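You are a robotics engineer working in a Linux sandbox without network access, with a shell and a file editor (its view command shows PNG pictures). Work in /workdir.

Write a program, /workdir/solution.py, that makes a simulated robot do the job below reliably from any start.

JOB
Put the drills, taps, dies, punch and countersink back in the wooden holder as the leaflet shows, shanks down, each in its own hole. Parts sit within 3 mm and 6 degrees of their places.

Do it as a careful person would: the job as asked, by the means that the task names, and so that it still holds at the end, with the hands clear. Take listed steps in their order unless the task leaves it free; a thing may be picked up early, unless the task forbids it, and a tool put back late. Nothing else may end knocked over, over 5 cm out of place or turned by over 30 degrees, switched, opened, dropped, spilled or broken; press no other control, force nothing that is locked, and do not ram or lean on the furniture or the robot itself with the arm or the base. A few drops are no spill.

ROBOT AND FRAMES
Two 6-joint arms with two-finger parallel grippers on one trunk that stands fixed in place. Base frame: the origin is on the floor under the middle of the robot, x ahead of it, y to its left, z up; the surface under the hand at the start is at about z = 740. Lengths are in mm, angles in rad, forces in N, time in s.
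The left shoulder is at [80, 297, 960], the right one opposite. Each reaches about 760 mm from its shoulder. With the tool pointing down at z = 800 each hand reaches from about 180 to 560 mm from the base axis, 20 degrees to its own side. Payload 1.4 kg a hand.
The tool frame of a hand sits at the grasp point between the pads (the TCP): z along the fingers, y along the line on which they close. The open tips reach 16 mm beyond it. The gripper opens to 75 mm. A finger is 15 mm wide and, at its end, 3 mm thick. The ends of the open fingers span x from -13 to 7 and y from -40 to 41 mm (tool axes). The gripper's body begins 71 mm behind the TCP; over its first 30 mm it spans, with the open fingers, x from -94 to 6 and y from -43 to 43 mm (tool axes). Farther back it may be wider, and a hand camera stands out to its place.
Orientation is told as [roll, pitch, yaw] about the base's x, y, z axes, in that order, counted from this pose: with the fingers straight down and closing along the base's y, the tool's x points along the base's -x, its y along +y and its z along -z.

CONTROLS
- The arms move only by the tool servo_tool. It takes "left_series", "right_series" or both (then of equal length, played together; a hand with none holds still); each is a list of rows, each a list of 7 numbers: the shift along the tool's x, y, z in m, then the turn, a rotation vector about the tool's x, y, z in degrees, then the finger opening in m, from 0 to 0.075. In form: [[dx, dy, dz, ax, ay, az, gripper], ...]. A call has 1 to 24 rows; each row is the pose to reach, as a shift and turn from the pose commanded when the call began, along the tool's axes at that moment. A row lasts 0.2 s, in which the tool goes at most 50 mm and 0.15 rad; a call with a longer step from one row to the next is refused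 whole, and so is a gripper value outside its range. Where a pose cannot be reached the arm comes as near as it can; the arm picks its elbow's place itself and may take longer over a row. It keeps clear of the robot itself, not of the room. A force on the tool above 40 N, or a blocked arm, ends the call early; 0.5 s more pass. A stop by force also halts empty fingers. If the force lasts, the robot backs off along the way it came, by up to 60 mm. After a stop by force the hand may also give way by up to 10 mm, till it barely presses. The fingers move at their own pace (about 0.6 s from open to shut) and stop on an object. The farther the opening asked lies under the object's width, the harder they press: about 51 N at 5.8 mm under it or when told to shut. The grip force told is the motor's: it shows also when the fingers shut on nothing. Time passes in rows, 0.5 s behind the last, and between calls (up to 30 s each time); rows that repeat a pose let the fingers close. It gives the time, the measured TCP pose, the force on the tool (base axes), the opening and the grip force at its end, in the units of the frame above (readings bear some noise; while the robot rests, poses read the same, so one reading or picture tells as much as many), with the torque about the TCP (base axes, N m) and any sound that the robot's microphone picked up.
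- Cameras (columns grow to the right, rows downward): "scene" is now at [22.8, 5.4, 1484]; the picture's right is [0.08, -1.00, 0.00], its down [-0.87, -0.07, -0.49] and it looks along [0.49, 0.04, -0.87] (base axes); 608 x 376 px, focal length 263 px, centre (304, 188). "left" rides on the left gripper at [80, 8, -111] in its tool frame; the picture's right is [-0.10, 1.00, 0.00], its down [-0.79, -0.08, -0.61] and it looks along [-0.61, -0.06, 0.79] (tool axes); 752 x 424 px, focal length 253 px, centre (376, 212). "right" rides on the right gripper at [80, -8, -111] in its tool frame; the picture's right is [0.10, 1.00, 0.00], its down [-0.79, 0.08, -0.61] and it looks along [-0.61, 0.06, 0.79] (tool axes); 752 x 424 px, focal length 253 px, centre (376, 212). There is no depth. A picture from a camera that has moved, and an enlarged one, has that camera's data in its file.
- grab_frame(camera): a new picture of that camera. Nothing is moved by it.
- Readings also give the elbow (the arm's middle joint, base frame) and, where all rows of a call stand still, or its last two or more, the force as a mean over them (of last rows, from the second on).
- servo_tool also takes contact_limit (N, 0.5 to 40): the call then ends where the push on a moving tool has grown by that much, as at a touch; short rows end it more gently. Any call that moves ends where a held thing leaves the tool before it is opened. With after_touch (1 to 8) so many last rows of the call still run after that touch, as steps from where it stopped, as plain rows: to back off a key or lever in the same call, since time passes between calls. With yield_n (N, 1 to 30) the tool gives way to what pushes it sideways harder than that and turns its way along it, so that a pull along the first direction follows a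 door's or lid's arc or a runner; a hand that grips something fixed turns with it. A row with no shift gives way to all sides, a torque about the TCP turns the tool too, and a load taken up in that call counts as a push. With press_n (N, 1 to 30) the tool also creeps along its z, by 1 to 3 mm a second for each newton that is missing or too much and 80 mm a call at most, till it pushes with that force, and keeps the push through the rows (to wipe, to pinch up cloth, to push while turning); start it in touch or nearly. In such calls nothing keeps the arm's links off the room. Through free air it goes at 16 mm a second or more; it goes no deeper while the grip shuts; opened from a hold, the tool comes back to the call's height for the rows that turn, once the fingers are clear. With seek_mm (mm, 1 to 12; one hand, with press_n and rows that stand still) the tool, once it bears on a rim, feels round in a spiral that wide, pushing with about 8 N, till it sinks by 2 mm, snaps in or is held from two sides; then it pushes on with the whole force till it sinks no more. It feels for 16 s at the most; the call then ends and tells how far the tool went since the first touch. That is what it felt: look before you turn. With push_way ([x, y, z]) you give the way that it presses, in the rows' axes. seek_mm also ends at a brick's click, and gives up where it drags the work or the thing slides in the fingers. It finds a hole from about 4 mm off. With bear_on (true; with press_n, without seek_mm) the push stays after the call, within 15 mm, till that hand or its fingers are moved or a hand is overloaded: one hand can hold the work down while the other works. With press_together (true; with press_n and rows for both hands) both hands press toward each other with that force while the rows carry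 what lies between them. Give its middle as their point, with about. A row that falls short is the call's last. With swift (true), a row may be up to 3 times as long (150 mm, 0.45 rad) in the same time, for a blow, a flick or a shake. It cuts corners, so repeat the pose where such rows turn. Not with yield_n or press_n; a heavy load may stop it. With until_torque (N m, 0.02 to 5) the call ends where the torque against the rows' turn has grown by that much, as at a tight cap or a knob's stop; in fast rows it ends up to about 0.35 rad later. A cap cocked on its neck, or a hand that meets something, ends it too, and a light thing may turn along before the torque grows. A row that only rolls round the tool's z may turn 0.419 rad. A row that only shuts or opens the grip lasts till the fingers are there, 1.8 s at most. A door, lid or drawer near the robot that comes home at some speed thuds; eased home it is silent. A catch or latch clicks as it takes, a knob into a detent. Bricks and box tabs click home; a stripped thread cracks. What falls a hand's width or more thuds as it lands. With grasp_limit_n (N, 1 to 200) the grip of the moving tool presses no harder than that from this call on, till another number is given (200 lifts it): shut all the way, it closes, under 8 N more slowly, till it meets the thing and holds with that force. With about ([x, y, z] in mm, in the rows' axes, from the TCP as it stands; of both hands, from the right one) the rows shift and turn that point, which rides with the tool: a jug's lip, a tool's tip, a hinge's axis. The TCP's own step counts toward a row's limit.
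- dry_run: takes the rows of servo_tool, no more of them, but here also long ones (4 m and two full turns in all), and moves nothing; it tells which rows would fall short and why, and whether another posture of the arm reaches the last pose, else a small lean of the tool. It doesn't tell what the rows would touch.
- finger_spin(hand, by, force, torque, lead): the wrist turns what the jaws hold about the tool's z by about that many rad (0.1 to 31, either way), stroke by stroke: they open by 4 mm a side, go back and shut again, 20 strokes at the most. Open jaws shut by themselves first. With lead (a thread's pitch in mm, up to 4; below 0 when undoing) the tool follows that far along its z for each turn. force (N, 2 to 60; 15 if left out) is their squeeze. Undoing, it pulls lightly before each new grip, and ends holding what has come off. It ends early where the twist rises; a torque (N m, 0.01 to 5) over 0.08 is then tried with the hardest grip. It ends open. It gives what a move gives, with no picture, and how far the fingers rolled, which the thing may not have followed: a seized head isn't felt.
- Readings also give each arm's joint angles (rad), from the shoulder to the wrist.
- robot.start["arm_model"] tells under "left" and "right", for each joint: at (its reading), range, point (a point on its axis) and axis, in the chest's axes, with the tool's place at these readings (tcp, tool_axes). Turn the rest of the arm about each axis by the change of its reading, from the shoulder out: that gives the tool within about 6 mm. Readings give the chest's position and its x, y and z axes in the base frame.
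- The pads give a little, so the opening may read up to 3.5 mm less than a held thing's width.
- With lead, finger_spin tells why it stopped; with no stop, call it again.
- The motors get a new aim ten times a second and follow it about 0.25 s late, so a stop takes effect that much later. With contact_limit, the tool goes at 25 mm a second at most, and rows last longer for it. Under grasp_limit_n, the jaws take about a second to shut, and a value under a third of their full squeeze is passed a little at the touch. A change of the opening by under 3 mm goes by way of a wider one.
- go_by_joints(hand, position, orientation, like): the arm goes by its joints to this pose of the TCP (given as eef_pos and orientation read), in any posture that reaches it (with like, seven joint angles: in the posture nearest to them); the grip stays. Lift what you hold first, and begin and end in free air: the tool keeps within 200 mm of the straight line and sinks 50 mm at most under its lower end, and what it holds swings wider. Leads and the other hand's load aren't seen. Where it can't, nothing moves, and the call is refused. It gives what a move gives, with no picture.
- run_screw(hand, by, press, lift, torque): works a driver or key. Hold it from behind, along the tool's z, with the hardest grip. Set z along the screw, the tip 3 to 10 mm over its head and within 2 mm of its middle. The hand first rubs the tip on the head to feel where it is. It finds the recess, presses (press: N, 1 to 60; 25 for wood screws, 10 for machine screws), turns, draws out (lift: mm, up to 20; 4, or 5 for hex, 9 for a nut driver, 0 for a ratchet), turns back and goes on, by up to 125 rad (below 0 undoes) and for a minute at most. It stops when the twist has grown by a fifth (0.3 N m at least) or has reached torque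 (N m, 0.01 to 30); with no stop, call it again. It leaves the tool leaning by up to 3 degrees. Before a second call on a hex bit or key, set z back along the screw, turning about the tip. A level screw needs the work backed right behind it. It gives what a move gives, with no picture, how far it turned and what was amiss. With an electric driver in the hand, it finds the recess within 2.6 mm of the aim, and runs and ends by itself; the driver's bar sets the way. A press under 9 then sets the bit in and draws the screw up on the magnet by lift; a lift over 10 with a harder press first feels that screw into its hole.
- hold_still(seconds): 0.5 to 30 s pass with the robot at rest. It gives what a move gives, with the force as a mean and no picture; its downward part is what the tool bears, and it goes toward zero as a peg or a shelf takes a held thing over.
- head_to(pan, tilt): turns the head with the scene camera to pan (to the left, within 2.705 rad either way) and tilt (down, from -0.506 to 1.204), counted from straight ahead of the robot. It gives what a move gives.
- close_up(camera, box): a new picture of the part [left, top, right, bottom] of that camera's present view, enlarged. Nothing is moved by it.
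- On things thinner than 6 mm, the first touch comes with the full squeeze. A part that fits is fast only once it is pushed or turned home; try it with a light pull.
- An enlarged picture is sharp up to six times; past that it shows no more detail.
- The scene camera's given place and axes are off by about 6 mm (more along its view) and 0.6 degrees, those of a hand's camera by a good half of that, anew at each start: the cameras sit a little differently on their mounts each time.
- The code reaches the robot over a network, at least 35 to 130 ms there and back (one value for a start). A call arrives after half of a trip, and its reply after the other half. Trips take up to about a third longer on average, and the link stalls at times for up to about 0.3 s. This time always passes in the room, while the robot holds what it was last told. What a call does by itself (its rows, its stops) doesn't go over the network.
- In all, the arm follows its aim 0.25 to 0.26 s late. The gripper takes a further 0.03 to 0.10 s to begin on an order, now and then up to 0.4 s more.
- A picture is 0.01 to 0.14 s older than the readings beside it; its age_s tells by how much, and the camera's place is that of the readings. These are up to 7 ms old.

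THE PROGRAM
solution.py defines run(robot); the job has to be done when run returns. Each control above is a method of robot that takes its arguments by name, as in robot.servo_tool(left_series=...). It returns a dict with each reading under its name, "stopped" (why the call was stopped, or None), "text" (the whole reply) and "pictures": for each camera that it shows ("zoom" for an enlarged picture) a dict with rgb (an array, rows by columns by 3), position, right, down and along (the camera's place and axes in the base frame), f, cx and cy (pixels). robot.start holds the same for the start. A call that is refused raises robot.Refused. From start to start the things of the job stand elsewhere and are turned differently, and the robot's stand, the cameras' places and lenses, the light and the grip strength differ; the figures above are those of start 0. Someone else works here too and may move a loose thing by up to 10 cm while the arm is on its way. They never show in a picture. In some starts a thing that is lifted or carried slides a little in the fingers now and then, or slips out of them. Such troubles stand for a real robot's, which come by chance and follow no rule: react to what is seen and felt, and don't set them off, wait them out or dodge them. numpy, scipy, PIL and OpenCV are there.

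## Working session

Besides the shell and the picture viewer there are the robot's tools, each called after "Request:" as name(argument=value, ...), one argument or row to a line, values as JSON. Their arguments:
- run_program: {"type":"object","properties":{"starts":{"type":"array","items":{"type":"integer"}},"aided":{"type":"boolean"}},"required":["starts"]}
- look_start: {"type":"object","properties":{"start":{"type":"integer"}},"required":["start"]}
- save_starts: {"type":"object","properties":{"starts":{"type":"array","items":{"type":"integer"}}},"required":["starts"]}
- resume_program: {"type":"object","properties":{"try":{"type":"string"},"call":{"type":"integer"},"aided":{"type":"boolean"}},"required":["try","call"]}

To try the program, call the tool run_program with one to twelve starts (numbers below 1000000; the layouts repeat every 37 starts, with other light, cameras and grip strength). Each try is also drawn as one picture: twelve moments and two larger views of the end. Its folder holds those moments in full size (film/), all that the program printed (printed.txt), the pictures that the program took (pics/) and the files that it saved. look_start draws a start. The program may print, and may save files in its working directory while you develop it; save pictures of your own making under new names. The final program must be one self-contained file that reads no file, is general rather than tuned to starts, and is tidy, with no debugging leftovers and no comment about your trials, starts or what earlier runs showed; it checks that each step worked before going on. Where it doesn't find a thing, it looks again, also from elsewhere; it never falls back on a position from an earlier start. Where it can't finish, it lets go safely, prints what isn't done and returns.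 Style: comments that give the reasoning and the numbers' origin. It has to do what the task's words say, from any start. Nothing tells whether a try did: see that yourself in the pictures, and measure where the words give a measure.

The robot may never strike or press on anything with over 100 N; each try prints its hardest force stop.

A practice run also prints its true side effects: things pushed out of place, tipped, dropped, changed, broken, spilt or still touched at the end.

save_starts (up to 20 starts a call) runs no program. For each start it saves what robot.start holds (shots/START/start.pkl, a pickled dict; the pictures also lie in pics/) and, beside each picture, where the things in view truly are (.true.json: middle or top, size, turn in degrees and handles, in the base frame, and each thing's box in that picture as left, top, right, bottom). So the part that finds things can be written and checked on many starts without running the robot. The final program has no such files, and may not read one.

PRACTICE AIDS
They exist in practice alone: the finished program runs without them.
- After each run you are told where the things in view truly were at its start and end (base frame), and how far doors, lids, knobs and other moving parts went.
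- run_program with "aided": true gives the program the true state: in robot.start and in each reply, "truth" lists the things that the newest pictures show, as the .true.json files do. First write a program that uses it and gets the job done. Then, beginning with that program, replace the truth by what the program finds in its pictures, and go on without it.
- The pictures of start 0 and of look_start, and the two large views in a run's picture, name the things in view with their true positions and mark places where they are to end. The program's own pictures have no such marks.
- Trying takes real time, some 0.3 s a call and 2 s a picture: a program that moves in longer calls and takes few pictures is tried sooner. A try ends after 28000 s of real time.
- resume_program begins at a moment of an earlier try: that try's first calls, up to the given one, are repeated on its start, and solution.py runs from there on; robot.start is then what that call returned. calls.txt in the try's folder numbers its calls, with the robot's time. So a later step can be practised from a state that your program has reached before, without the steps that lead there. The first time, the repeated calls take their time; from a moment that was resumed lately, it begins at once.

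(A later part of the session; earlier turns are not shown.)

```bash
cd /workdir/dev; cat src/70_job.py
```

```text
# ---------------------------------------------------------------------------------------
# The job
# ---------------------------------------------------------------------------------------

# Spots in the holder's frame that are looked at, in turn, for things that are missing.
SEARCH_SPOTS = ((-40, 170), (-120, -330), (60, -330), (90, -90), (-150, -60), (90, 150), (-140, 280))
STEPS_PER_TURN = 20     # a part takes two steps, and up to six more each time that it falls
ROUNDS = 3


class Job:
    def __init__(self, robot):
        self.robot = robot
        self.bench = Bench(robot)
        self.planner = Planner(self.bench)
        self.setbacks = 0       # with the part that is being put back

    # --- finding things ---

    def find_holder(self):
        """Spread the hands high over the bench, then take the likeliest holder that the hands'
        cameras confirm."""
        bench = self.bench
        for ahead, aside, lean in ((290, 230, 5), (260, 330, 15), (330, 150, 10)):
            for arm in bench.arms:
                spot = (ahead, aside * np.sign(arm.base[1]), BENCH_Z + 230)
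                self.planner.move(arm, frame(hand_axes(0, lean), spot), opening=60)
                arm.find_fingers()
            views = [arm.picture() for arm in bench.arms]
            scene = View(self.robot.grab_frame(camera="scene")["pictures"]["scene"])
            for source in (scene, *views):
                for _, bench.holder.pose in sorted(bench.holder_candidates(source), key=lambda c: -c[0])[:2]:
                    oriented = [(arm, view) for arm, view in zip(bench.arms, views)
                                if bench.orient(arm, view, lost=True)]
                    if oriented:
                        bench.find_leaflet(scene)
                        for arm, view in oriented:
                            bench.take_stock(arm, view)
                        return True
            bench.holder.pose = None
        return False

    def search(self, parts):
        """Look over the bench from near by until these parts are found."""
        bench, planner = self.bench, self.planner
        for spot in SEARCH_SPOTS:
            if all(part.place for part in parts):
                return
            point = carry(bench.holder.pose, [(*spot, 10)])
            for arm in sorted(bench.arms, key=lambda arm: norm(point - arm.base)):
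                pose = planner.viewpoint(arm, point, 300, 30)
                if pose is not None:
                    planner.travel(arm, pose, 60)
                    arm.find_fingers()
                    bench.take_stock(arm, bench.look(arm))
                    break

    def watch(self, spot):
        """Have both hands' cameras look from two sides at what is round that spot of the bench.
        Gives the arms that do."""
        planner, lookers, across = self.planner, [], None
        point = np.array([[*spot[:2], BENCH_Z + UPPER_TIER + 10]])      # clear of the holder's top
        # An arm that finds the other in its way gets a second go once that has moved.
        for arm in 2 * sorted(self.bench.arms, key=lambda arm: norm(point - arm.base)):
            if arm in lookers:
                continue
            pose = planner.viewpoint(arm, point, 280, 45 if lookers else 25, across, self.bench.parts)
            if pose is None and lookers:
                pose = planner.viewpoint(arm, point, 280, 45, None, self.bench.parts)
            if pose is not None and planner.try_travel(arm, pose, 70, shy=bool(lookers)):
                lookers.append(arm)
                across = np.degrees(bearing(pose[:3, 2]))
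        return lookers

    def search_stray(self, part):
        """Look for a part that has gone missing: round its last place, then farther and farther."""
        bench = self.bench
        spots = carry(bench.holder.pose, [(*spot, 0) for spot in SEARCH_SPOTS])
        for spot in (part.last, *sorted(spots, key=lambda spot: norm(spot - part.last))):
            lookers = self.watch(spot)
            pose = find_stray(bench, lookers, part, spot) if lookers else None
            if pose is not None:
                return self.settle(part, pose)

    def settle(self, part, pose):
        """Note where the part has been seen, and whether that is home. The bounds leave room for
        the hole's play and the errors of sight, and lie within the job's 3 mm and 6 degrees."""
        miss = pose[:3, 3] - self.bench.home_of(part)
        trace("settle", part.name, miss, tilt(pose))
        if norm(miss[:2]) < 2.0 and abs(miss[2]) < (2.0 if part.kind == "die" else 3.0) and tilt(pose) < 4.5:
            part.place, part.pose = "seat", frame(None, self.bench.home_of(part))
        else:
            part.place, part.pose = "loose", at_rest(self.bench, part, pose)

    def sight(self, arm, part, level):
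        """Measure the part from the hand that is about to take it. Someone may have moved it."""
        bench = self.bench
        height = part.length / 2 if lies(part.pose) else min(part.length, 20)
        view = bench.look(arm, carry(part.pose, height * UP), 2)
        racked = part.place == "rack"
        if racked and bench.rack in view.anchors:
            return
        # What the view cannot show is taken on trust. Over the rack's far end it shows only the peg.
        there = not racked or len(bench.visible(view, bench.rack)) <= 40
        if bench.shown(view, part, part.pose) > 0.35:
            share, *found = bench.examine(arm, view, part, part.pose, 1 if racked else level)
            # A bright shank shows poorly, and so do sides that lie in their own shadow.
            there = share > (0.25 if part.kind == "tap" or lies(part.pose) else 0.45)
            if there:
                part.pose, arm.error, arm.spread = found
        if not there:
            if racked:
                self.follow_rack()
            else:
                part.forget()
            raise Setback(f"the {part.name} is not where it was")

    def follow_rack(self):
        """Look for the rack round its last place."""
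        bench = self.bench
        for arm in self.watch(bench.rack.pose[:3, 3]):
            view = bench.look(arm)
            bench.cover_grippers(view)
            if bench.find_rack(view):
                return

    # --- taking a part ---

    def pick(self, part, arm, tool, opening):
        """Take the part, with the tool at that pose if the part is where it is thought to be."""
        bench, planner = self.bench, self.planner
        grasp, flat, way = inverse(part.pose) @ tool, lies(part.pose), way_out(part, part.pose)

        def over(lift):
            return shifted(part.pose @ grasp, lift * way)

        clear = carry(part.pose, part.skin)[:, 2].max() - carry(tool, FINGER_END)[:, 2].min() + 22
        planner.travel(arm, over(clear), opening, onward=[over(0)])
        bench.look(arm)
        self.sight(arm, part, 3)
        if norm(offset(arm.pose(), over(clear))[:2]) > 2:
            planner.move(arm, over(clear - 8))
        if flat:
            # A lying peg is only caught from right on the surface. The arm comes to rest some
            # millimetres high or low, so the tips are aimed under it, which the soft arm takes up.
            planner.move(arm, over(12), over(-6), row_mm=8, touching=True)
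            bench.look(arm)
            trace("pick miss", offset(arm.pose(), over(0))[:3])
        else:
            self.close_in(arm, part, over)
        arm.grip(0, rows=4)
        trace("gap", part.name, arm.gap)
        if not self.holds(arm, part):
            arm.grip(opening, rows=3)
            planner.move(arm, shifted(arm.pose(), clear * way))
            part.forget()
            raise Setback(f"the {part.name} is not between the fingers")
        arm.load, arm.hold, part.place = part, centred(inverse(arm.pose()) @ part.pose), "hand"
        planner.move(arm, shifted(arm.pose(), (RACK_TOP + 5) * way), row_mm=10)

    def close_in(self, arm, part, over):
        """Lower the open fingers round an upright part, again and again till they rest right.
        over(lift) gives the tool's pose at that height over the grip."""
        # Ahead, sideways and in height. The higher a die, the more of the tips meets it, and
        # sideways the jaws draw it to them.
        allowed = (0.17 * part.length, 3.0, 0.2 * part.length) if part.kind == "die" else (2.0, 2.0, 4.0)
        for attempt in range(6):
            self.planner.move(arm, over(12), over(0), row_mm=12)
            self.sight(arm, part, 1.2)
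            miss, jaws = offset(arm.pose(), over(0))[:3], arm.pose()[:3, 1]
            trace("pick miss", miss)
            misses = np.abs([miss @ np.cross(jaws, UP), miss @ jaws, miss[2]])
            # Tips that end within 2 mm of its foot would keep it from being started into its pocket.
            if np.all(misses / allowed < 1 + attempt / 5) and grip_height(inverse(arm.pose()) @ part.pose) > 2:
                return
        raise Setback(f"the fingers do not come to rest at the {part.name}")

    @staticmethod
    def holds(arm, part):
        """The pads give, so the gap may read up to 3.5 mm under the part's width."""
        return 2 * part.shank - 4 < arm.gap < 2 * part.radius + 2

    # --- putting it down ---

    def post_watcher(self, arm, spot, heading):
        """Have the other hand's camera look at the spot from the side. Gives the arms that see it."""
        planner, watcher = self.planner, self.planner.other(arm)
        points = spot + np.outer((4, 12, 22), UP)
        if not planner.sees(watcher, watcher.pose(), points, heading):
            pose = planner.viewpoint(watcher, points, 290, 55, heading)
            if pose is None or not planner.try_travel(watcher, pose, 60, shy=True):
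                return [arm]
            self.bench.look(watcher)
        return [watcher, arm]

    def views_of_load(self, arm, lookers):
        """Enlarged views of the held part's foot, at about three pixels a millimetre."""
        foot = (arm.pose() @ arm.hold)[:3, 3]
        return [self.bench.look(looker, foot, np.clip(norm(looker.camera()[:3, 3] - foot) / 90, 2.5, 4))
                for looker in lookers]

    def fit_load(self, arm, views, pose, spread, above=-1.0):
        """Fit the held part to the views, and note how it sits in the fingers if they show it."""
        pose, _, shares, _ = self.bench.measure(views, arm.load, pose, spread, 2, above)
        trace("load", shares, offset(arm.pose() @ arm.hold, pose)[:3], np.degrees(offset(arm.pose() @ arm.hold, pose)[3:5]))
        if min(shares) > 0.3:
            arm.hold = inverse(arm.pose()) @ pose
        return min(shares) > 0.3

    def gauge(self, arm, lookers):
        """Measure afresh how the part sits in the fingers. It may have swung about the line
        between the pads, or slid, so such poses are tried before each fit: first for its axis,
        then along that for its end."""
        bench, part, views = self.bench, arm.load, self.views_of_load(arm, lookers)
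        models = [bench.visible(view, part, arm.pose() @ arm.hold) for view in views]

        def likeliest(poses, width, costs, toll=0.0):
            scores = sum(scan(view, edges, poses, width, toll) for view, edges in zip(views, models))
            return poses[np.argmax(scores - costs)]

        swings = np.radians(steps(18, 3) if part.kind == "die" else steps(30, 1.5))
        swung = np.array([frame(turn([0, a, 0]), PINCH - turn([0, a, 0]) @ PINCH) for a in swings])
        slides = np.arange(-4, 7 if part.kind == "die" else 18)     # till it would have left the pads
        index, ahead, slides = lattice(range(len(swings)), steps(4, 1), slides).T
        index = index.astype(int)
        poses = (arm.pose() @ flat_frames(np.outer(ahead, (1, 0, 0)), 0) @ swung[index] @ arm.hold
                 @ flat_frames(np.outer(slides, -UP), 0))
        costs = 0.2 * np.abs(swings[index]) + 0.006 * ahead ** 2 + 0.004 * np.abs(slides)
        pose = likeliest(poses, 1.5, costs)
        shifts = lattice(steps(2, 1), steps(2, 1), steps(2, 1))
        pose = likeliest(flat_frames(shifts, 0) @ pose, 1.0, 0.005 * np.linalg.norm(shifts, axis=1))
        if part.kind != "die":
            pose = bench.measure(views, part, pose, doubt(2, 0.1, 0.03), 2, above=6)[0]
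            models = [part.profile(carry(inverse(pose), view.eye)) for view in views]
            for view in views:
                bench.cover_grippers(view)
                # The dark hole right under it would pass for more of its shank.
                view.cover(circle_edge(bench.seat_of(part), part.shank + 2, ANY, 12)[:, :3])
            slides = np.arange(-10, 25, 0.5)
            poses = pose @ flat_frames(np.outer(slides, -UP), 0)
            pose = likeliest(poses, 0.7, 0.001 * np.abs(slides), 0.25 if part.kind == "tap" else 0.5)
        if not self.fit_load(arm, views, pose, doubt(2, 1, 0.03)):
            raise Setback(f"the {part.name} cannot be made out in the fingers")

    def track(self, arm, lookers):
        """Where the held part's foot is, or None if the part has shifted in the fingers. The
        foot's rim is not used, as it cannot be told from the hole's close under it."""
        views = self.views_of_load(arm, lookers)
        if self.fit_load(arm, views, arm.pose() @ arm.hold, doubt(0.4, 0.2, 0.004), above=2.0):
            return (arm.pose() @ arm.hold)[:3, 3]
        return None

    def lower(self, arm, mouth):
        """Let a peg down in short steps, so that it presses only lightly if it meets the rim,
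        where the soft arm would skid. Gives whether it went in."""
        part = arm.load
        depth = min(part.depth, grip_height(arm.hold))
        foot = (arm.pose() @ arm.hold)[:3, 3] - mouth
        for step in (foot[2] + 6, 12, 12, 12):
            down = -min(step, foot[2] + depth + 3) * UP
            self.planner.move(arm, shifted(arm.pose(), down), row_mm=5, touching=True)
            self.bench.look(arm, mouth, 2.5)
            foot = (arm.pose() @ arm.hold)[:3, 3] - mouth
            trace("sunk", foot, arm.force)
            if norm(foot[:2]) > 2.0:        # more than play and chamfer allow: it has skidded off
                return False
            if -foot[2] > 0.8 * depth:
                break
        return -foot[2] > 0.4 * depth

    def slide_in(self, arm, mouth, lookers):
        """Let a die down. If it comes to lie on the rim of its pocket, slide it toward the middle
        till it drops in. Gives whether it can be let go, and where the pocket's mouth seems to be."""
        depth, foot = min(arm.load.depth, grip_height(arm.hold)), (arm.pose() @ arm.hold)[:3, 3]
        step = (foot[2] - mouth[2] + 6) * -UP
        for _ in range(5):
            self.planner.move(arm, shifted(arm.pose(), step), row_mm=5, touching=True)
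            last, foot = foot, self.track(arm, lookers)
            trace("sunk", None if foot is None else foot - mouth, arm.force)
            if foot is None or norm((foot - mouth)[:2]) > 7:
                break
            off, height = norm((foot - mouth)[:2]), foot[2] - mouth[2]
            if height < -0.4 * depth and off < 2.0:
                return True, mouth
            stalled = abs(foot[2] - last[2]) < 0.3 and height < 2
            if stalled and len(lookers) == 2 and off < POCKET_PLAY / 2:
                return True, mouth      # it is free over the pocket, so the fingers have landed
            if stalled and len(lookers) == 1 and (height > 0.4 or off < 1.2):
                # One camera alone misjudges the distance by up to 3 mm. A die that stalls where it
                # seems free in truth lies on the chamfer, which tells by how much.
                sight = foot - arm.camera()[:3, 3]
                mouth = mouth + sight * (height + 0.3) / sight[2]
            # The soft arm lags some 2 mm behind where the die drags on the wood.
            aside = (foot - mouth) * [1, 1, 0]
            step = -3 * UP - (aside + 2 * unit(aside) if norm(aside) > 1.2 else 0)
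        return False, mouth

    def stand(self, arm):
        """The axes for holding() in which the held part goes into its hole."""
        bench, part = self.bench, arm.load
        # Even if it has slid up in the fingers, they stay over the holder. It needs only to be
        # started into its hole, far enough to drop the rest of the way.
        above, least = (0, 1.3) if part.kind == "die" else (8, 0.5 * part.depth)
        depth = min(part.depth, grip_height(arm.hold) - above)
        score, spun = self.planner.stance(arm, part, arm.hold, frame(None, bench.seat_of(part) - depth * UP),
                                          2 * part.radius + RELEASE_ROOM, Obstacles(bench, [part]))
        if score < 0 or depth < least:
            raise Setback(f"the {part.name} cannot be put in as it is held")
        return spun[:3, :3]

    def insert(self, arm):
        """Bring the held part over its hole, line it up by sight, and let it down into it."""
        bench, planner, part = self.bench, self.planner, arm.load
        mouth, stand = bench.seat_of(part), self.stand(arm)

        def over(lift):
            return holding(arm.hold, frame(stand, mouth + lift * UP))

        planner.travel(arm, over(25), onward=[over(-part.depth)])
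        bench.look(arm)
        lookers = self.post_watcher(arm, mouth, np.degrees(bearing(stand[:, 0])))
        # The base joint has backlash, so it is always brought in from the same side.
        aside = 5 * np.cross(UP, unit((mouth - arm.base) * [1, 1, 0]))
        foot, may_drop = None, False
        # Friction scatters the arm's rest by a millimetre or two, so it comes in anew till it fits.
        for attempt in range(14):
            if foot is None:
                before = over(0)
                self.gauge(arm, lookers)
                if norm(offset(before, over(0))[3:]) > 0.06:
                    stand = self.stand(arm)     # it has swung, so the hand leans otherwise
                    planner.move(arm, over(30))
            planner.move(arm, shifted(over(20), aside), over(12), over(4), row_mm=8)
            foot = self.track(arm, lookers)
            trace("hover miss", None if foot is None else foot - mouth)
            if foot is None:
                planner.move(arm, over(25))
                continue
            off = norm((foot - mouth)[:2])
            if may_drop and off < POCKET_PLAY / 2 and foot[2] - mouth[2] < 4.5:
                break
            if off <= min(1.0 + 0.1 * attempt, 1.5):    # the chamfer and half of the play take it in
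                if part.kind == "die":
                    sunk, mouth = self.slide_in(arm, mouth, lookers)
                    # If it is held so low that the fingers land first, it has to slip in by itself.
                    may_drop = len(lookers) == 2
                else:
                    sunk = self.lower(arm, mouth)
                if sunk:
                    break
                planner.move(arm, shifted(arm.pose(), 30 * UP))
                foot = None
        else:
            raise Setback(f"the {part.name} does not go into its hole")
        self.release(arm, frame(None, bench.home_of(part)))
        self.check(part, lookers)

    def check(self, part, lookers):
        """See whether the part, which is thought to be in its hole, sits there as it should."""
        bench = self.bench
        views = [bench.look(looker, bench.seat_of(part), 2.5) for looker in lookers]
        spread = doubt(1, 3 if part.kind == "die" else 1, 0.05)
        pose, _, shares, shown = bench.measure(views, part, part.pose, spread, 3)
        trace("check", part.name, shares, shown)
        if shown < 0.15 and part.place == "seat":
            return      # these views cannot tell, so the check made on letting go stands
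        self.settle(part, pose)
        if part.place != "seat" or np.mean(shares) < 0.4:
            part.forget()

    def set_down(self, arm, rests):
        """Put the held part on the bench, in the first of these poses that the arm can give it.
        Gives whether there was one."""
        planner, part = self.planner, arm.load
        obstacles = Obstacles(self.bench, [part])
        for rest in rests:
            score, spun = planner.stance(arm, part, arm.hold, rest, 2 * part.radius + RELEASE_ROOM, obstacles)
            tool = holding(arm.hold, spun)
            if score > 0 and planner.try_travel(arm, shifted(tool, 25 * UP)):
                self.bench.look(arm)
                # What falls the last bit would roll or topple, so the aim lies under the bench.
                for under in (4, 9):
                    planner.move(arm, shifted(tool, -under * UP), row_mm=6, touching=True)
                    self.bench.look(arm)
                    miss = part.middle(arm.pose() @ arm.hold) - part.middle(rest)
                    trace("set down", part.name, miss)
                    if miss[2] < 1:
                        break
                self.release(arm, shifted(rest, miss * [1, 1, 0]))
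                return True
        return False

    def let_go(self, arm):
        """The last resort: lower the part as it is held, on a free spot if the arm gets there, till
        it or the hand touches, and open."""
        part, pose = arm.load, arm.pose()
        skin = carry(pose, np.vstack([carry(arm.hold, part.skin), gripper_skin(round(arm.gap))]))
        lowest = np.r_[pose[:2, 3], skin[:, 2].min()]
        for rest in islice(self.planner.layouts(part, frame(None, lowest)), 8):
            if self.planner.try_travel(arm, shifted(pose, rest[:3, 3] + 25 * UP - lowest)):
                break
        lowest += (arm.pose() - pose)[:3, 3]
        drop = lowest[2] - self.bench.surface(lowest[None])[0]
        arm.move(shifted(arm.pose(), -drop * UP), row_mm=5, touching=True, contact_limit=15)
        try:
            self.release(arm, arm.pose() @ arm.hold)
        finally:
            if not arm.load:
                part.forget()

    def release(self, arm, pose):
        """Let go of the part, which should then be at that pose, and lift the hand off it."""
        part = arm.load
        arm.grip(2 * part.radius + RELEASE_ROOM, rows=3)
        arm.load = arm.hold = None
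        part.place, part.pose = "loose", pose
        self.planner.move(arm, shifted(arm.pose(), 30 * UP), row_mm=12)

    # --- the steps, and what to do when one fails ---

    def recover(self):
        """After a setback: feel whether a held part is still there, and get clear. If that
        was not enough, also put the part down, so that it is taken afresh."""
        planner = self.planner
        for arm in self.bench.arms:
            part = arm.load
            if part:
                arm.grip(0, rows=3)
                part.pose = arm.pose() @ arm.hold
                if not self.holds(arm, part):
                    trace("LOST", part.name, carry(inverse(self.bench.holder.pose), part.pose[:3, 3]), arm.gap)
                    arm.load = arm.hold = None
                    part.forget()
            if arm.pose()[2, 3] < BENCH_Z + 130:
                planner.move(arm, planner.raised(arm, arm.pose(), arm.pose()[2, 3] + 36))
        if self.setbacks % 2 == 0:
            for arm in self.bench.arms:
                if arm.load:
                    self.put_aside(arm)
            for arm in self.bench.arms:
                planner.make_way(arm)
                self.bench.look(arm)        # from up there, a wrong fit of the arm comes to light

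    def put_aside(self, arm):
        """Lay the held part on the bench if the hold allows that, else stand it there."""
        part, here = arm.load, arm.pose()[:3, 3]
        steep = abs(arm.hold[0, 2]) > 0.7 and part.kind != "die"     # held at over 45 degrees to the fingers
        likes = [frame(turn([0, np.pi / 2, 0]), here), frame(None, here)][0 if steep else 1:]
        if not self.set_down(arm, (rest for like in likes for rest in self.planner.layouts(part, like))):
            self.let_go(arm)

    def stage(self, part, home=()):
        """Move the part to where it is easier to take. Gives whether there was such a place."""
        plan = self.planner.staging(part, home)
        trace("staging", part.name, plan and carry(inverse(self.bench.holder.pose), part.middle(plan[1])))
        if plan:
            grip, rest = plan
            self.pick(part, *grip)
            if not self.set_down(grip[0], [rest]):
                self.put_aside(grip[0])
        return bool(plan)

    def make_room(self, part):
        """Move away a loose part that leaves too little room for a finger beside this one. Gives
        whether there was one."""
        skin = carry(part.pose, part.skin)
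        others = [other for other in self.bench.parts if other is not part and other.place == "loose"]
        return any(self.stage(other) for other in others if cdist(carry(other.pose, other.skin), skin).min() < 35)

    def advance(self, part, before):
        """Take the next step with the part; False if there is none for now. While the parts
        `before` it are still to go in, it is only moved if they would be in the way of taking it."""
        bench = self.bench
        for arm in bench.arms:
            if arm.load:
                step = self.insert if arm.load is part and not before else self.put_aside
                step(arm)
                return True
        if part.place is None:
            if part.last is None:
                self.search([part])
            else:
                self.search_stray(part)
            return part.place is not None
        grip = self.planner.grip(part, part.pose, frame(None, bench.home_of(part)), before)
        trace("grip", part.name, grip and (grip[0].side, round(tilt(grip[1] @ frame(TOOL_DOWN))), grip[2]))
        if not grip:
            return self.stage(part, before) or not before and self.make_room(part)
        if not before:
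            self.pick(part, *grip)
        return not before

    def attempt(self, step, *arguments):
        """Gives what the step gives, or None after a setback. A refused call counts as one too,
        and so does a fit that has no edges or no solution because the picture shows too little."""
        setbacks = (Setback, self.robot.Refused, IndexError, ValueError)
        try:
            return step(*arguments)
        except setbacks as setback:
            print(f"Setback: {setback}.")
            trace("SETBACK", str(setback) if isinstance(setback, Setback) else __import__("traceback").format_exc())
            self.setbacks += 1
        with suppress(*setbacks):       # the next step begins from whatever state this leaves
            self.recover()
        return None

    def insist(self, step):
        """Give the step a second go if the first comes to nothing."""
        return self.attempt(step) or self.attempt(step)

    def put_back(self, part, before=()):
        """Go on with the part till it is home, there is no way on, or an arm has bumped thrice."""
        arms, self.setbacks, doubted = self.bench.arms, 0, bool(before)
        allowed = sum(arm.bumps for arm in arms) + 3
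        for _ in range(STEPS_PER_TURN):
            if part.place == "seat" or sum(arm.bumps for arm in arms) >= allowed:
                break
            self.planner.whim = 2.0 * min(self.setbacks, 4)
            outcome = self.attempt(self.advance, part, before)
            if outcome is False and (doubted or part.place != "loose"):
                break
            if part.place == "loose" and (outcome is False or outcome is None and self.setbacks % 3 == 0):
                part.forget()       # perhaps it is not as it was seen
                doubted = doubted or outcome is False
        self.empty_hands()

    def empty_hands(self):
        for arm, step in product(self.bench.arms, (self.put_aside, self.let_go, self.let_go)):
            if arm.load:
                self.attempt(step, arm)

    def review(self):
        """Look once more at every part that has been put back: a later one may have upset it."""
        bench = self.bench
        lookers = self.watch(carry(bench.holder.pose, (TAP_ROW, COLUMNS[2], 0)))
        for part in bench.parts:
            if part.place == "seat" and lookers:
                self.check(part, lookers)
        return True

    def work(self):
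        """Put the parts back in the leaflet's order. Those that stand free are first moved where
        the others would bar the way to them. What is left or found amiss gets another turn."""
        parts = self.bench.parts
        if not self.insist(self.find_holder):
            return
        self.attempt(self.search, parts)
        for index, part in enumerate(parts):
            if part.place == "loose":
                self.put_back(part, before=parts[:index])
        for _ in range(ROUNDS):
            for part in parts:
                self.put_back(part)
            self.insist(self.review)
            if all(part.place == "seat" for part in parts):
                break
        for arm in self.bench.arms:
            self.attempt(self.planner.make_way, arm)

    def report(self):
        states = {"rack": "is still in the rack", "loose": "is not in its place",
                  "hand": "could not be put down", None: "was not found"}
        left = [f"the {part.name} {states[part.place]}" for part in self.bench.parts if part.place != "seat"]
        if self.bench.holder.pose is None:
            print("Not done: the holder was not found, and nothing has been moved.")
        elif left:
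            print("Not done: " + "; ".join(left) + ".")
        else:
            print("All the parts are in the holder.")


def run(robot):
    job = Job(robot)
    try:
        job.work()
    finally:
        job.empty_hands()
        job.report()
```

```bash
cd /workdir/dev; cp -r src /tmp/src_ctx11a; python3 final.py; python3 lint.py; cat src/60_moves.py
```

```text
2432 lines 129002 bytes
long: [(617, 114), (1368, 112), (2037, 111), (2323, 114)]
trailing: []
unused def run
unused local edges {'eye'}
unused local marks {'eye'}
words: [(1523, "PINCH = np.array([1.5, 0.0, 12.5])      # a part's axis runs through here, between the tips"), (1549, 'Its axis runs through `pinch`, unless the tips are to reach `beyond` it."""'), (1557, '"""The holds to be tried for taking the part from one pose to another, each with its cost."""'), (2150, '# seems free in truth lies on the chamfer, which tells by how much.')]
# ---------------------------------------------------------------------------------------
# Planning: how to hold a part, from where to look, and by which way to go
# ---------------------------------------------------------------------------------------

PINCH = np.array([1.5, 0.0, 12.5])      # a part's axis runs through here, between the tips
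FINGER_END = np.array([(6.0, 0.0, 16.0), (-6.0, 0.0, 16.0)])    # the two corners of a tip
PICK_ROOM, RELEASE_ROOM = 15.0, 8.0     # how much wider than the part the fingers open
ARMS_APART = 25.0                       # each arm may be a centimetre off its way
FULL_SCORE = 17.0                       # of a grip with room all round; a mm less room costs one point


def grip_heights(part):
    """How high over the part's foot the fingers may end, each with its cost: over the holder when
    it is home, and on the part's thickest stretch. A low die is only started into its pocket. The
    countersink is held by its head, by less of it where it stands right against the holder."""
    if part.kind == "die":
        return [(min(0.36 * part.length, 6.0), 0)]
    if part.kind == "countersink":
        return [(31, 0), (35.5, 6)]
    highest = {"drill": part.length - 24, "tap": part.length - 18, "punch": 48}[part.kind]
    return [(height, 0) for height in np.unique([min(highest, part.depth + 14), highest])[::-1]]


def grip_height(hold):
    """How high over the foot of a part, held at `hold`, the fingers end."""
    return carry(inverse(hold), FINGER_END)[:, 2].min()


def nominal_hold(lean, height, pinch=PINCH, beyond=None):
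    """The pose in the tool's frame of a part that stands upright when the hand has that lean.
    Its axis runs through `pinch`, unless the tips are to reach `beyond` it."""
    axes, way = hand_axes(0, lean), np.sign(lean)
    ends = FINGER_END @ axes.T
    ahead = (axes @ pinch)[0] if beyond is None else way * ((way * ends[:, 0]).max() - beyond)
    return inverse(frame(axes, (-ahead, 0, height - ends[:, 2].min())))


def holds_for(part, start, goal):
    """The holds to be tried for taking the part from one pose to another, each with its cost."""
    if not lies(start):
        # At 30 degrees the hand's camera sees the foot well and the body clears the pegs.
        leans, pinches = (30, 40, 20, 50, 55, 10, 57, 60, 0, 63, 66), [(PINCH, 0)]
        if part.kind == "die":
            # Only a corner of each tip meets a die, and shoots it forward if that is behind its
            # middle, so they reach 3 mm farther where there is room. Past 40 degrees the camera
            # would see the pocket edge on, so such a hold only serves to bring the die nearer.
            pinches = [(PINCH - (0, 0, 3), 0), (PINCH, 6)]
            leans = [lean for lean in leans if lean <= 40 or goal is None or goal[2, 3] < BENCH_Z + 5]
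        return [(abs(lean - 30) / 10 + cost + extra, nominal_hold(lean, height, pinch))
                for (pinch, extra), (height, cost), lean in product(pinches, grip_heights(part), leans)]
    # Between lying and upright the hand turns by 90 degrees, and it can lean by 33 one way and by
    # 60 the other before its body or its camera meets the bench. To lay a peg down again, any
    # lean will do. A low grip is near a long drill's centre of mass.
    leans = (90, -90, 110, -110, 70, -70, 130, -130, 145, -145) if goal is None or lies(goal) else (57, 49)
    heights = sorted(height for height, cost in grip_heights(part) if not cost) + [20, 2]
    heights += [part.length - 10] * (part.kind in ("drill", "tap"))
    return [(abs(abs(lean) - abs(leans[0])) / 15 + rank,
             nominal_hold(lean, height, beyond=min(part.radius_at(height + 9), 7)))
            for lean in leans for rank, height in enumerate(heights)]


def way_out(part, pose):
    """The direction in which the part is lifted from that pose: a peg may lean in a hole."""
    return UP if lies(pose) or part.kind == "die" else pose[:3, 2]


def centred(hold):
    """The hold once the closing jaws have drawn the part into their middle plane."""
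    grip = grip_height(hold) + 4
    along = unit(hold[:3, 2] * [1, 0, 1])
    foot = carry(hold, grip * UP) * [1, 0, 1] - grip * along
    return frame(turn(np.cross(hold[:3, 2], along)) @ hold[:3, :3], foot)


def holding(hold, pose):
    """The tool's pose that puts a part, held at `hold`, along the z of `pose`, with the jaws
    closing along its y."""
    along = hold[:3, 2]
    forward = unit(np.cross((0, 1, 0), along))
    axes = pose[:3, :3] @ [forward, np.cross(along, forward), along]
    return frame(axes, pose[:3, 3] - axes @ hold[:3, 3])


class Obstacles:
    """The things as they stand now, but for some. Slim parts count as points against the
    gripper's solids, and the large things as solids against its skin."""

    def __init__(self, bench, but=(), home=()):
        """The parts `home` count as put back, and so does one that has gone missing, as it may
        have fallen into its hole."""
        large = [thing for thing in bench.things() if not isinstance(thing, Part)]
        self.large = [(inverse(thing.pose), thing.solids) for thing in large]
        skins = [part.skin + bench.home_of(part) if part in home or part.pose is None
                 else carry(part.pose, part.skin)
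                 for part in bench.parts if part not in but and (part.place or part.last is not None)]
        self.points = np.vstack([np.zeros((0, 3)), *skins])

    def clearance(self, arm, pose, angles, opening, enough, laden=False):
        """The least distance of the arm from them (with its load if laden), up to `enough`."""
        bodies = [(pose, gripper_solids(round(opening)), gripper_skin(round(opening)))]
        if laden and arm.load:
            bodies.append((pose @ arm.hold, arm.load.solids, arm.load.skin))
        links = arm.balls(angles)[0][2:LINK_BALLS]
        least = min(arm.off_trunk(angles, opening, enough),
                    cdist(links, self.points).min(initial=np.inf) - LINK_RADIUS)
        for back, solids in self.large:
            for solid in solids:
                least = min(least, solid.clearance(carry(back, links), LINK_RADIUS + enough) - LINK_RADIUS)
        for body, own_solids, skin in bodies:
            for solids, points in [(own_solids, carry(inverse(body), self.points)),
                                   *((solids, carry(back @ body, skin)) for back, solids in self.large)]:
                least = min(least, *(solid.clearance(points, enough) for solid in solids))
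        return least

    def off_fingers(self, pose, gap, enough):
        """The least distance of the slim parts from the fingers alone, up to `enough`."""
        points = carry(inverse(pose), self.points)
        return min(solid.clearance(points, enough) for solid in gripper_solids(round(gap))[:10])


class Planner:
    def __init__(self, bench):
        self.bench = bench
        # After a setback the costs of the grips are shuffled by so much, so that others get a turn.
        self.whim, self.chance = 0.0, np.random.default_rng(0)

    def other(self, arm):
        return next(other for other in self.bench.arms if other is not arm)

    def apart(self, arm, angles, others=None):
        """The distance of the arm at these angles from the other one, in any of its postures."""
        other = self.other(arm)
        centres, radii = arm.balls(angles)
        balls = [other.balls(posture) for posture in others or [other.angles]]
        return min((cdist(centres, far) - radii[:, None] - far_radii).min() for far, far_radii in balls)

    # --- grips ---

    def stance(self, arm, part, hold, rest, opening, obstacles):
        """How the arm can best put the part on the axis of the pose `rest` or take it from there,
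        going in and out by way_out(). Gives a score, which is negative if it cannot, and that pose
        spun for holding()."""
        foot = rest[:3, 3]
        # A hold that is only planned will come out a little otherwise, so it has to leave more room.
        least_room, least_clear = (0.0, 1.0) if arm.load is part and hold is arm.hold else (0.03, 2.5)
        if lies(rest):
            level = facing(foot[None], rest[:3, 2], foot - np.sign(hold[0, 2]) * UP)[0]
            spins, dislike = steps(30, 15), 0.2
        else:
            level = facing(foot[None], rest[:3, 2], arm.base)[0]
            spins, dislike = steps(70, 10), 0.05
        best = (-1.0, level)
        for spin in sorted(spins, key=abs):
            spun = level @ flat_frame(0, 0, 0, np.radians(spin))
            lowest = holding(hold, spun)
            # At a die or a lying peg the lower tip is meant to come down on the surface.
            spared = 6 + opening / 2 * abs(lowest[2, 1]) if part.kind == "die" or lies(rest) else 0
            ceiling = score = FULL_SCORE - dislike * abs(spin)
            angles = None
            for lift in (spared, 25, 70):
                if score <= best[0]:
                    break
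                pose = shifted(lowest, lift * way_out(part, rest))
                angles, room = arm.angles_for(pose, angles)
                clear = obstacles.clearance(arm, pose, angles, opening, 9) if room > least_room else 0
                # No other part may stand between the fingers when they shut.
                clear = min(clear, obstacles.off_fingers(pose, 2 * part.shank, 9))
                # Room of 9 mm and 0.2 rad is all that the errors of a move can use up.
                shortage = 9 - clear + 20 * max(0.2 - room, 0)
                score = min(score, ceiling - shortage if clear > least_clear else -1)
                # It is a last resort to work where the trunk hides the spot from the hand's camera.
                if any(solid.hides((pose @ arm.mount)[:3, 3], foot[None], 8)[0] for solid in arm.trunk):
                    score = min(score, 0.5)
            if score > best[0]:
                best = (score, spun)
        return best

    def grip(self, part, start, goal, home=(), least=-30.0):
        """The best arm, pose of its tool and opening to take the part from the pose `start` to `goal`
        (or just up), with the parts `home` put back. None if there is none that scores over `least`."""
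        obstacles, width = Obstacles(self.bench, [part], home), 2 * part.radius
        best = (least, None)
        arms = sorted(self.bench.arms, key=lambda arm: norm(start[:3, 3] - arm.base))
        for room, arm in product((PICK_ROOM, RELEASE_ROOM), arms):
            # An arm that reaches far across leaves the other one no room to watch.
            crossing = max(0, -start[1, 3] * np.sign(arm.base[1]) - 40) / 30
            for cost, hold in holds_for(part, start, goal):
                cost += crossing + 1.5 * (PICK_ROOM - room) + self.whim * self.chance.random()
                needed = max(best[0] + cost, 0)
                if needed >= FULL_SCORE:
                    continue
                score, spun = self.stance(arm, part, hold, start, width + room, obstacles)
                if score > needed and goal is not None:
                    score = min(score, self.stance(arm, part, hold, goal, width + RELEASE_ROOM, obstacles)[0])
                if score > needed:
                    best = (score - cost, (arm, holding(hold, spun), width + room))
        return best[1]

    def layouts(self, part, like):
        """Poses in which the part can be put on the bench, well clear of its edge and all else,
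        lying if it lies in the pose `like`: the nearest to that first."""
        bench, room = self.bench, part.length / 2 if lies(like) else part.radius
        spots = bench.free_spots(25, max(room + 12, 45), but=part)
        in_front = carry(inverse(bench.holder.pose), spots)[:, 0] < 30
        spots = spots[in_front & bench.surroundings.on_bench(spots, room + 28)]
        for spot in sorted(spots, key=lambda spot: norm(spot - like[:3, 3]))[::2]:
            rests = spot[None], UP
            if lies(like):
                rests = lying(bench, part, spot[None], np.arange(8) * np.pi / 4)
            yield from facing(*rests, spot + (-1, 0, 1000))

    def staging(self, part, home=()):
        """A grip that takes the part to a pose on the bench from which it can be put back with
        ease once the parts `home` are, and that pose. None if there is none."""
        goal = frame(None, self.bench.home_of(part))
        if self.grip(part, part.pose, None):
            for rest in self.layouts(part, part.pose):
                grip = self.grip(part, rest, goal, home, least=8) and self.grip(part, part.pose, rest)
                if grip:
                    return grip, rest
        return None

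    # --- looking ---

    def viewpoint(self, arm, points, distance, slant, across=None, but=()):
        """A pose from which the arm's camera sees the points, as nearly as can be from that
        distance and that many degrees off the vertical. The rest is as for sees()."""
        target, obstacles = points.mean(axis=0), Obstacles(self.bench)
        options = lattice(distance * np.array([1, 1.2, 1.45]), (15, 30, 45, 55, 65), steps(45, 15))
        costs = options[:, 0] / 80 + np.abs(options[:, 1] - slant) / 15 + np.abs(options[:, 2]) / 25
        for far, lean, swing in options[np.argsort(costs)]:
            heading = arm.heading_to(target) + swing
            eye = target - far * hand_axes(heading, lean)[:, 2]
            axes = hand_axes(heading, lean - 20)        # the fingers begin 28 degrees off the tool's z
            pose = frame(axes, eye - axes @ arm.mount[:3, 3])
            angles, room = arm.angles_for(pose)
            # That high, the fingers also clear the tallest drill if it has not been found yet.
            if (room > 0.1 and pose[2, 3] > BENCH_Z + 140 and self.apart(arm, angles) > ARMS_APART + 15
                    and self.sees(arm, pose, points, across, but)
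                    and obstacles.clearance(arm, pose, angles, 60, 25) >= 25):
                return pose
        return None

    def sees(self, arm, pose, points, across=None, but=()):
        """Whether the arm's camera, with the tool at pose, has the points in clear view, but for
        some things. To add to a view along the heading `across`, it has to look from the side,
        and not too steeply."""
        eye = (pose @ arm.mount)[:3, 3]
        sight = points.mean(axis=0) - eye
        x, y, z = unit(sight) @ pose[:3, :3]
        aside = across is None or (abs(np.sin(bearing(sight) - np.radians(across))) > 0.6
                                   and sight[2] > -0.8 * norm(sight))
        # That is the stretch of the picture between its upper edge and the fingers.
        return (aside and norm(sight) < 470 and 0.15 < -x / z < 0.48 and abs(y / z) < 0.5
                and self.bench.in_sight(eye, points, [arm, self.other(arm).load, *but]).all())

    # --- ways ---

    @staticmethod
    def raised(arm, pose, level):
        """Straight above the pose, as near to that height as the arm reaches without stretching."""
        elbow = min(0.65, arm.angles_for(pose)[0][2] - 0.2)
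        for lift in np.arange(max(level - pose[2, 3], 0), 0, -12):
            angles, room = arm.angles_for(shifted(pose, lift * UP))
            if room > 0.02 and angles[2] > elbow:
                return shifted(pose, lift * UP)
        return pose

    def route(self, arm, goal, opening, shy):
        """Corners of a way to goal: straight up, across, and straight down; also the postures
        along it. It keeps off the other arm if shy. None if there is no way."""
        start, obstacles = arm.pose(), Obstacles(self.bench, [arm.load])
        least = min(ARMS_APART / 2, self.apart(arm, arm.angles) - 8) if shy else -np.inf
        # Wide margins come first, then low ways, then those that bend toward or from the arm's base.
        for margin, rise, pull in lattice((16, 8, 3), np.arange(0, 200, 24), (0, 60, -60, 130)):
            level = min(start[2, 3], goal[2, 3]) + rise
            first, last = self.raised(arm, start, level), self.raised(arm, goal, level)
            # The shortest turn may pass a stop of the wrist, so the way is laid out by the joints.
            ends = arm.angles_for(first, arm.angles)[0], arm.angles_for(last)[0]
            corners = [first, *(arm.pose_at(angles) for angles in np.linspace(*ends, 5)[1:-1]), last]
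            for corner, height in zip(corners[1:-1], np.linspace(first[2, 3], last[2, 3], 5)[1:]):
                corner[:3, 3] += pull * unit((arm.base - corner[:3, 3]) * [1, 1, 0])
                corner[2, 3] = max(height, level)
            # Straight above a grip or a viewpoint there is no less room than at it.
            legs = [(pose, False) for pose in poses_along([start, first], 40)]
            legs += [(pose, True) for pose in (first, *poses_along(corners, 16))]
            legs += [(pose, False) for pose in poses_along([last, goal], 40)]
            # The last and highest ways may begin in a spot that seems tighter than any margin, by as
            # much as the arm's error can drift, as long as they get no tighter.
            postures, needed = [arm.angles], -15 if margin == 3 and rise > 120 else margin
            for pose, across in legs:
                angles, room = arm.angles_for(pose, postures[-1])
                if room < 0 or self.apart(arm, angles) < least:
                    break
                if across:
                    clear = obstacles.clearance(arm, pose, angles, opening, margin, True)
                    if clear < needed:
                        break
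                    needed = max(needed, clear - 1)
                postures.append(angles)
            else:
                return corners, postures
        return None

    def try_travel(self, arm, goal, opening=None, onward=(), shy=False):
        """Take the tool to goal; False if there is no way. Unless this arm is shy, an idle other
        arm makes way, also for the poses `onward`."""
        opening = arm.opening if opening is None else opening
        widest, shy = max(opening, arm.gap), shy or self.other(arm).load is not None
        route = self.route(arm, goal, widest, shy)
        if route and not shy:
            postures = route[1] + [arm.angles_for(pose, route[1][-1])[0] for pose in onward]
            if min(self.apart(arm, angles) for angles in postures) < ARMS_APART:
                self.make_way(self.other(arm), postures)
                route = self.route(arm, goal, widest, shy=True)
        if route:
            self.follow(arm, route[0], goal, opening)
        return bool(route)

    def travel(self, arm, goal, opening=None, onward=()):
        if not self.try_travel(arm, goal, opening, onward):
            raise Setback("there is no free way")

    def follow(self, arm, corners, goal, opening):
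        """Each leg is a move of its own, so that no corner is cut."""
        if corners[0][2, 3] - arm.pose()[2, 3] > 3:
            self.move(arm, corners[0])
        self.move(arm, *corners[1:], opening=opening)
        if corners[-1][2, 3] - goal[2, 3] > 3:
            self.move(arm, goal)

    def make_way(self, arm, postures=None):
        """Draw the arm back to its own side, clear of the other arm, or of those postures of it."""
        obstacles = Obstacles(self.bench)
        for height, reach, swing in lattice((220, 170), (270, 220), (-15, 5, 25, 50)):
            heading = swing * np.sign(arm.base[1])
            spot = arm.base + turn([0, 0, np.radians(heading)]) @ (reach, 0, 0)
            goal = frame(hand_axes(heading, 5), (*spot[:2], BENCH_Z + height))
            angles, room = arm.angles_for(goal)
            if (room > 0 and self.apart(arm, angles, postures) > ARMS_APART + 10
                    and obstacles.clearance(arm, goal, angles, arm.gap, 16) >= 16):
                route = self.route(arm, goal, arm.gap, shy=True)
                if route:
                    return self.follow(arm, route[0], goal, arm.opening)

    @staticmethod
    def move(arm, *targets, **options):
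        if not arm.move(*targets, **options):
            raise Setback(f"the {arm.side} arm was stopped: {arm.stopped}")
```

```bash
cd /workdir/runs; ls 042_start2145 042_start2111; cat /workdir/dev/tt.py; head -c 1500 042_start2145/calls.txt; echo; wc 042_start2145/*.txt
```

```text
042_start2111:
calls.txt
dumps.pkl
film
film.png
log.pkl
moves.txt
pics
printed.txt
solution.py
start.pkl
trace.txt

042_start2145:
calls.txt
dumps.pkl
film
film.png
log.pkl
moves.txt
pics
printed.txt
solution.py
start.pkl
trace.txt
# tt.py RUN FROM TO NAME [skip-regex]: trace with true pose of one part (true holder frame)
from off import *
import re
def true_holder(T,S):
    P={p.name:p for p in make_parts()}; A=[];Bq=[]
    for name,p in P.items():
        if S['things'][name][1]=='seat' and p.kind!='die':
            t=next((true_of(T,n,name) for n in sorted(T,reverse=True) if true_of(T,n,name)),None)
            if t: A.append(p.seat[:2]); Bq.append(t['centre'][:2])
    A=np.array(A);Bq=np.array(Bq); H=S['things']['Holder'][0]
    if len(A)<3: return H
    a=A-A.mean(0);b=Bq-Bq.mean(0); yaw=np.arctan2((a[:,0]*b[:,1]-a[:,1]*b[:,0]).sum(),(a*b).sum())
    F=flat_frame(0,0,740,yaw); F[:2,3]=Bq.mean(0)-F[:2,:2]@A.mean(0); return F
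if __name__=='__main__':
    run,D,T,S=load(sys.argv[1]+'*'); a,b=int(sys.argv[2]),int(sys.argv[3]); name=next(n for n in TN if sys.argv[4] in n)
    skip=sys.argv[5] if len(sys.argv)>5 else 'orient|gold|refine|die [0-9]'
    H=inverse(true_holder(T,S)); last=None; lines={}
    for l in open(run+'/trace.txt'):
        m=re.match(r'#(\d+) ',l)
        if m and not re.search(skip,l): lines.setdefault(int(m[1]),[]).append(l.rstrip()[:130])
    for n in range(a,b+1):
        t=true_of(T,n,name)
        if t:
            c=carry(H,t['centre'])
            if last is None or norm(c-last)>1: print(f'   true@{n}',c.round(1),'tilt',round(t['tilt']),'yaw',round(t['yaw'])); last=c
        for l in lines.get(n,[]): print(l)
1 1.0 s servo_tool
2 1.1 s close_up
3 3.4 s servo_tool
4 3.5 s close_up
5 3.7 s grab_frame
6 3.8 s grab_frame
7 3.9 s grab_frame
8 9.1 s close_up
9 9.4 s close_up
10 9.6 s close_up
11 9.9 s close_up
12 10.0 s close_up
13 10.2 s close_up
14 10.4 s close_up
15 10.5 s close_up
16 10.7 s close_up
17 10.8 s close_up
18 11.0 s close_up
19 11.2 s close_up
20 11.3 s close_up
21 11.5 s close_up
22 12.1 s close_up
23 12.3 s close_up
24 17.6 s servo_tool
25 17.6 s grab_frame
26 17.8 s close_up
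27 18.6 s servo_tool
28 20.0 s servo_tool
29 20.1 s close_up
30 21.7 s servo_tool
31 23.1 s servo_tool
32 24.1 s servo_tool
33 27.9 s servo_tool
34 27.9 s grab_frame
35 31.1 s servo_tool
36 31.1 s grab_frame
37 31.2 s close_up
38 31.4 s close_up
39 33.1 s servo_tool
40 33.2 s close_up
41 33.3 s close_up
42 34.3 s servo_tool
43 35.3 s servo_tool
44 36.4 s servo_tool
45 37.6 s servo_tool
46 39.1 s servo_tool
47 40.5 s servo_tool
48 40.6 s grab_frame
49 40.7 s grab_frame
50 44.0 s close_up
51 44.2 s close_up
52 47.4 s servo_tool
53 47.5 s grab_frame
54 47.6 s close_up
55 48.4 s servo_tool
56 49.8 s servo_tool
57 49.9 s close_up
58 51.5 s servo_tool
59 52.9 s servo_tool
60 53.8 s servo_tool
61 57.0 s servo_tool
62 57.0 s grab_frame
63 57.2 s close_up
64 57.3 s close_up
65 58.6 s servo_tool
66 59.8 s servo_tool
67 61.0 s servo_tool
68 62.4 s servo_tool
69 62.5 s grab_frame
70 62.6 s close_up
71 62.7 s close_up
72 64.1 s servo_tool
73 66.8 s servo_tool
74 66.9 s grab_frame
75 68.5 s servo_tool
76 68.6 s
   738   2952  16078 042_start2145/calls.txt
   342  11652  57334 042_start2145/moves.txt
     2     19     90 042_start2145/printed.txt
   878   9427  48537 042_start2145/trace.txt
  1960  24050 122039 total
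```

```bash
cd /workdir/runs; grep -E "SETBACK|LOST|DROP|drop" 042_start2145/trace.txt | cut -c1-150 | head -30; echo; head -5 042_start2145/moves.txt | cut -c1-250; echo; grep -E "SETBACK|LOST|DROP|drop" 042_start2111/trace.txt | cut -c1-150 | head -40; cat /workdir/dev/drops.py
```

```text
#44 SETBACK the left arm was stopped: left the tool (provoked)
#45 LOST 14 mm drill [48.97 -154.84 59.83] 0
#66 SETBACK the left arm was stopped: left the tool (provoked)
#71 SETBACK the 10.2 mm drill cannot be made out in the fingers
#168 SETBACK the left arm was stopped: left the tool (provoked)
#169 LOST 6.8 mm drill [0.56 142.18 61.16] 0
#347 SETBACK the left arm was stopped: left the tool (provoked)
#348 LOST M10 tap [5.87 184.12 60.26] 0
#420 SETBACK the left arm was stopped: left the tool (provoked)
#421 LOST M8 tap [2.19 5.86 52.69] 0
#440 SETBACK the left arm was stopped: left the tool (provoked)
#441 LOST countersink [-69.27 68.84 81.53] 0

#1 left rows 2 pos [291. 230. 971.] ori [-0.   -0.08  0.  ] F [-2.  0.  1.] gap 60.0 elbow [  71.  297. 1224.] q [ 0.26 -0.03  0.    1.88  1.21  1.59  0.26] by move<move
#3 right rows 8 pos [ 290. -230.  972.] ori [-0.   -0.09  0.  ] F [2. 2. 1.] gap 60.0 elbow [  69. -297. 1224.] q [ 0.27 -0.04  0.    1.88  1.21  1.6   0.26] by move<move
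#24 left rows 8 pos [373. 337. 898.] ori [-0.07 -0.58  0.3 ] F [ 4. -0.  0.] gap 28.9 elbow [  47.  298. 1222.] q [-0.12 -0.12  0.    2.34  0.35  1.6   0.15] by move<move
#27 left rows 1 pos [377. 343. 892.] ori [-0.07 -0.59  0.31] F [2. 0. 3.] gap 28.9 elbow [  53.  299. 1223.] q [-0.14 -0.1   0.    2.35  0.3   1.59  0.14] by move<move
#28 left rows 4 pos [376. 342. 851.] ori [-0.07 -0.59  0.3 ] F [-0. -0.  2.] gap 28.9 elbow [  77.  302. 1224.] q [-0.14 -0.01  0.    2.46  0.1   1.59  0.13] by move<move

#211 SETBACK the left arm was stopped: left the tool (provoked)
#212 LOST punch [-38.38 158.1 152.97] 0
#233 SETBACK the left arm was stopped: out of reach
#268 SETBACK the punch is not between the fingers
#388 SETBACK the left arm was stopped: left the tool (provoked)
#389 LOST M12 tap [3.35 -97.1 46.91] 0
#449 SETBACK the left arm was stopped: left the tool (provoked)
#450 LOST M8 tap [0.65 0.94 35.39] 0
#514 SETBACK the left arm was stopped: stopped in row 3 (left hand): the force on the tool passed its limit at 42 N (the readings are from after the s
#704 SETBACK the left arm was stopped: left the tool (provoked)
#705 LOST M10 die [-44.88 -49.52 48.22] 0


# ---- dev: provoke drops ----
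import random
DROP = dict(chance=0.55, left=None, rng=random.Random())
_play = Arm.play
def play(self, aims, opening=None, **o):
    part = self.load
    if part is not None and DROP.get('part') is not part:
        DROP['part'] = part
        DROP['left'] = DROP['rng'].choice([2, 2, 2, 3, 4, 4, 5]) if part.name not in DROP and DROP['rng'].random() < DROP['chance'] * (0.5 if part.kind == 'die' else 1) else None
    if part is not None and DROP['left'] is not None and opening in (None, 0) and not o:
        DROP['left'] -= 1
        if DROP['left'] == 0:
            DROP['left'] = None; DROP[part.name] = 1
            k = DROP['rng'].randrange(len(aims))
            if k: _play(self, aims[:k], opening)
            _play(self, (aims[k:k + 2] + [aims[-1]])[:2], 2 * part.radius + 3.5)
            _play(self, [self.aim] * 2, 0)
            self.stopped = 'left the tool (provoked)'; trace('PROVOKED', part.name)
            return
    _play(self, aims, opening, **o)
Arm.play = play
```

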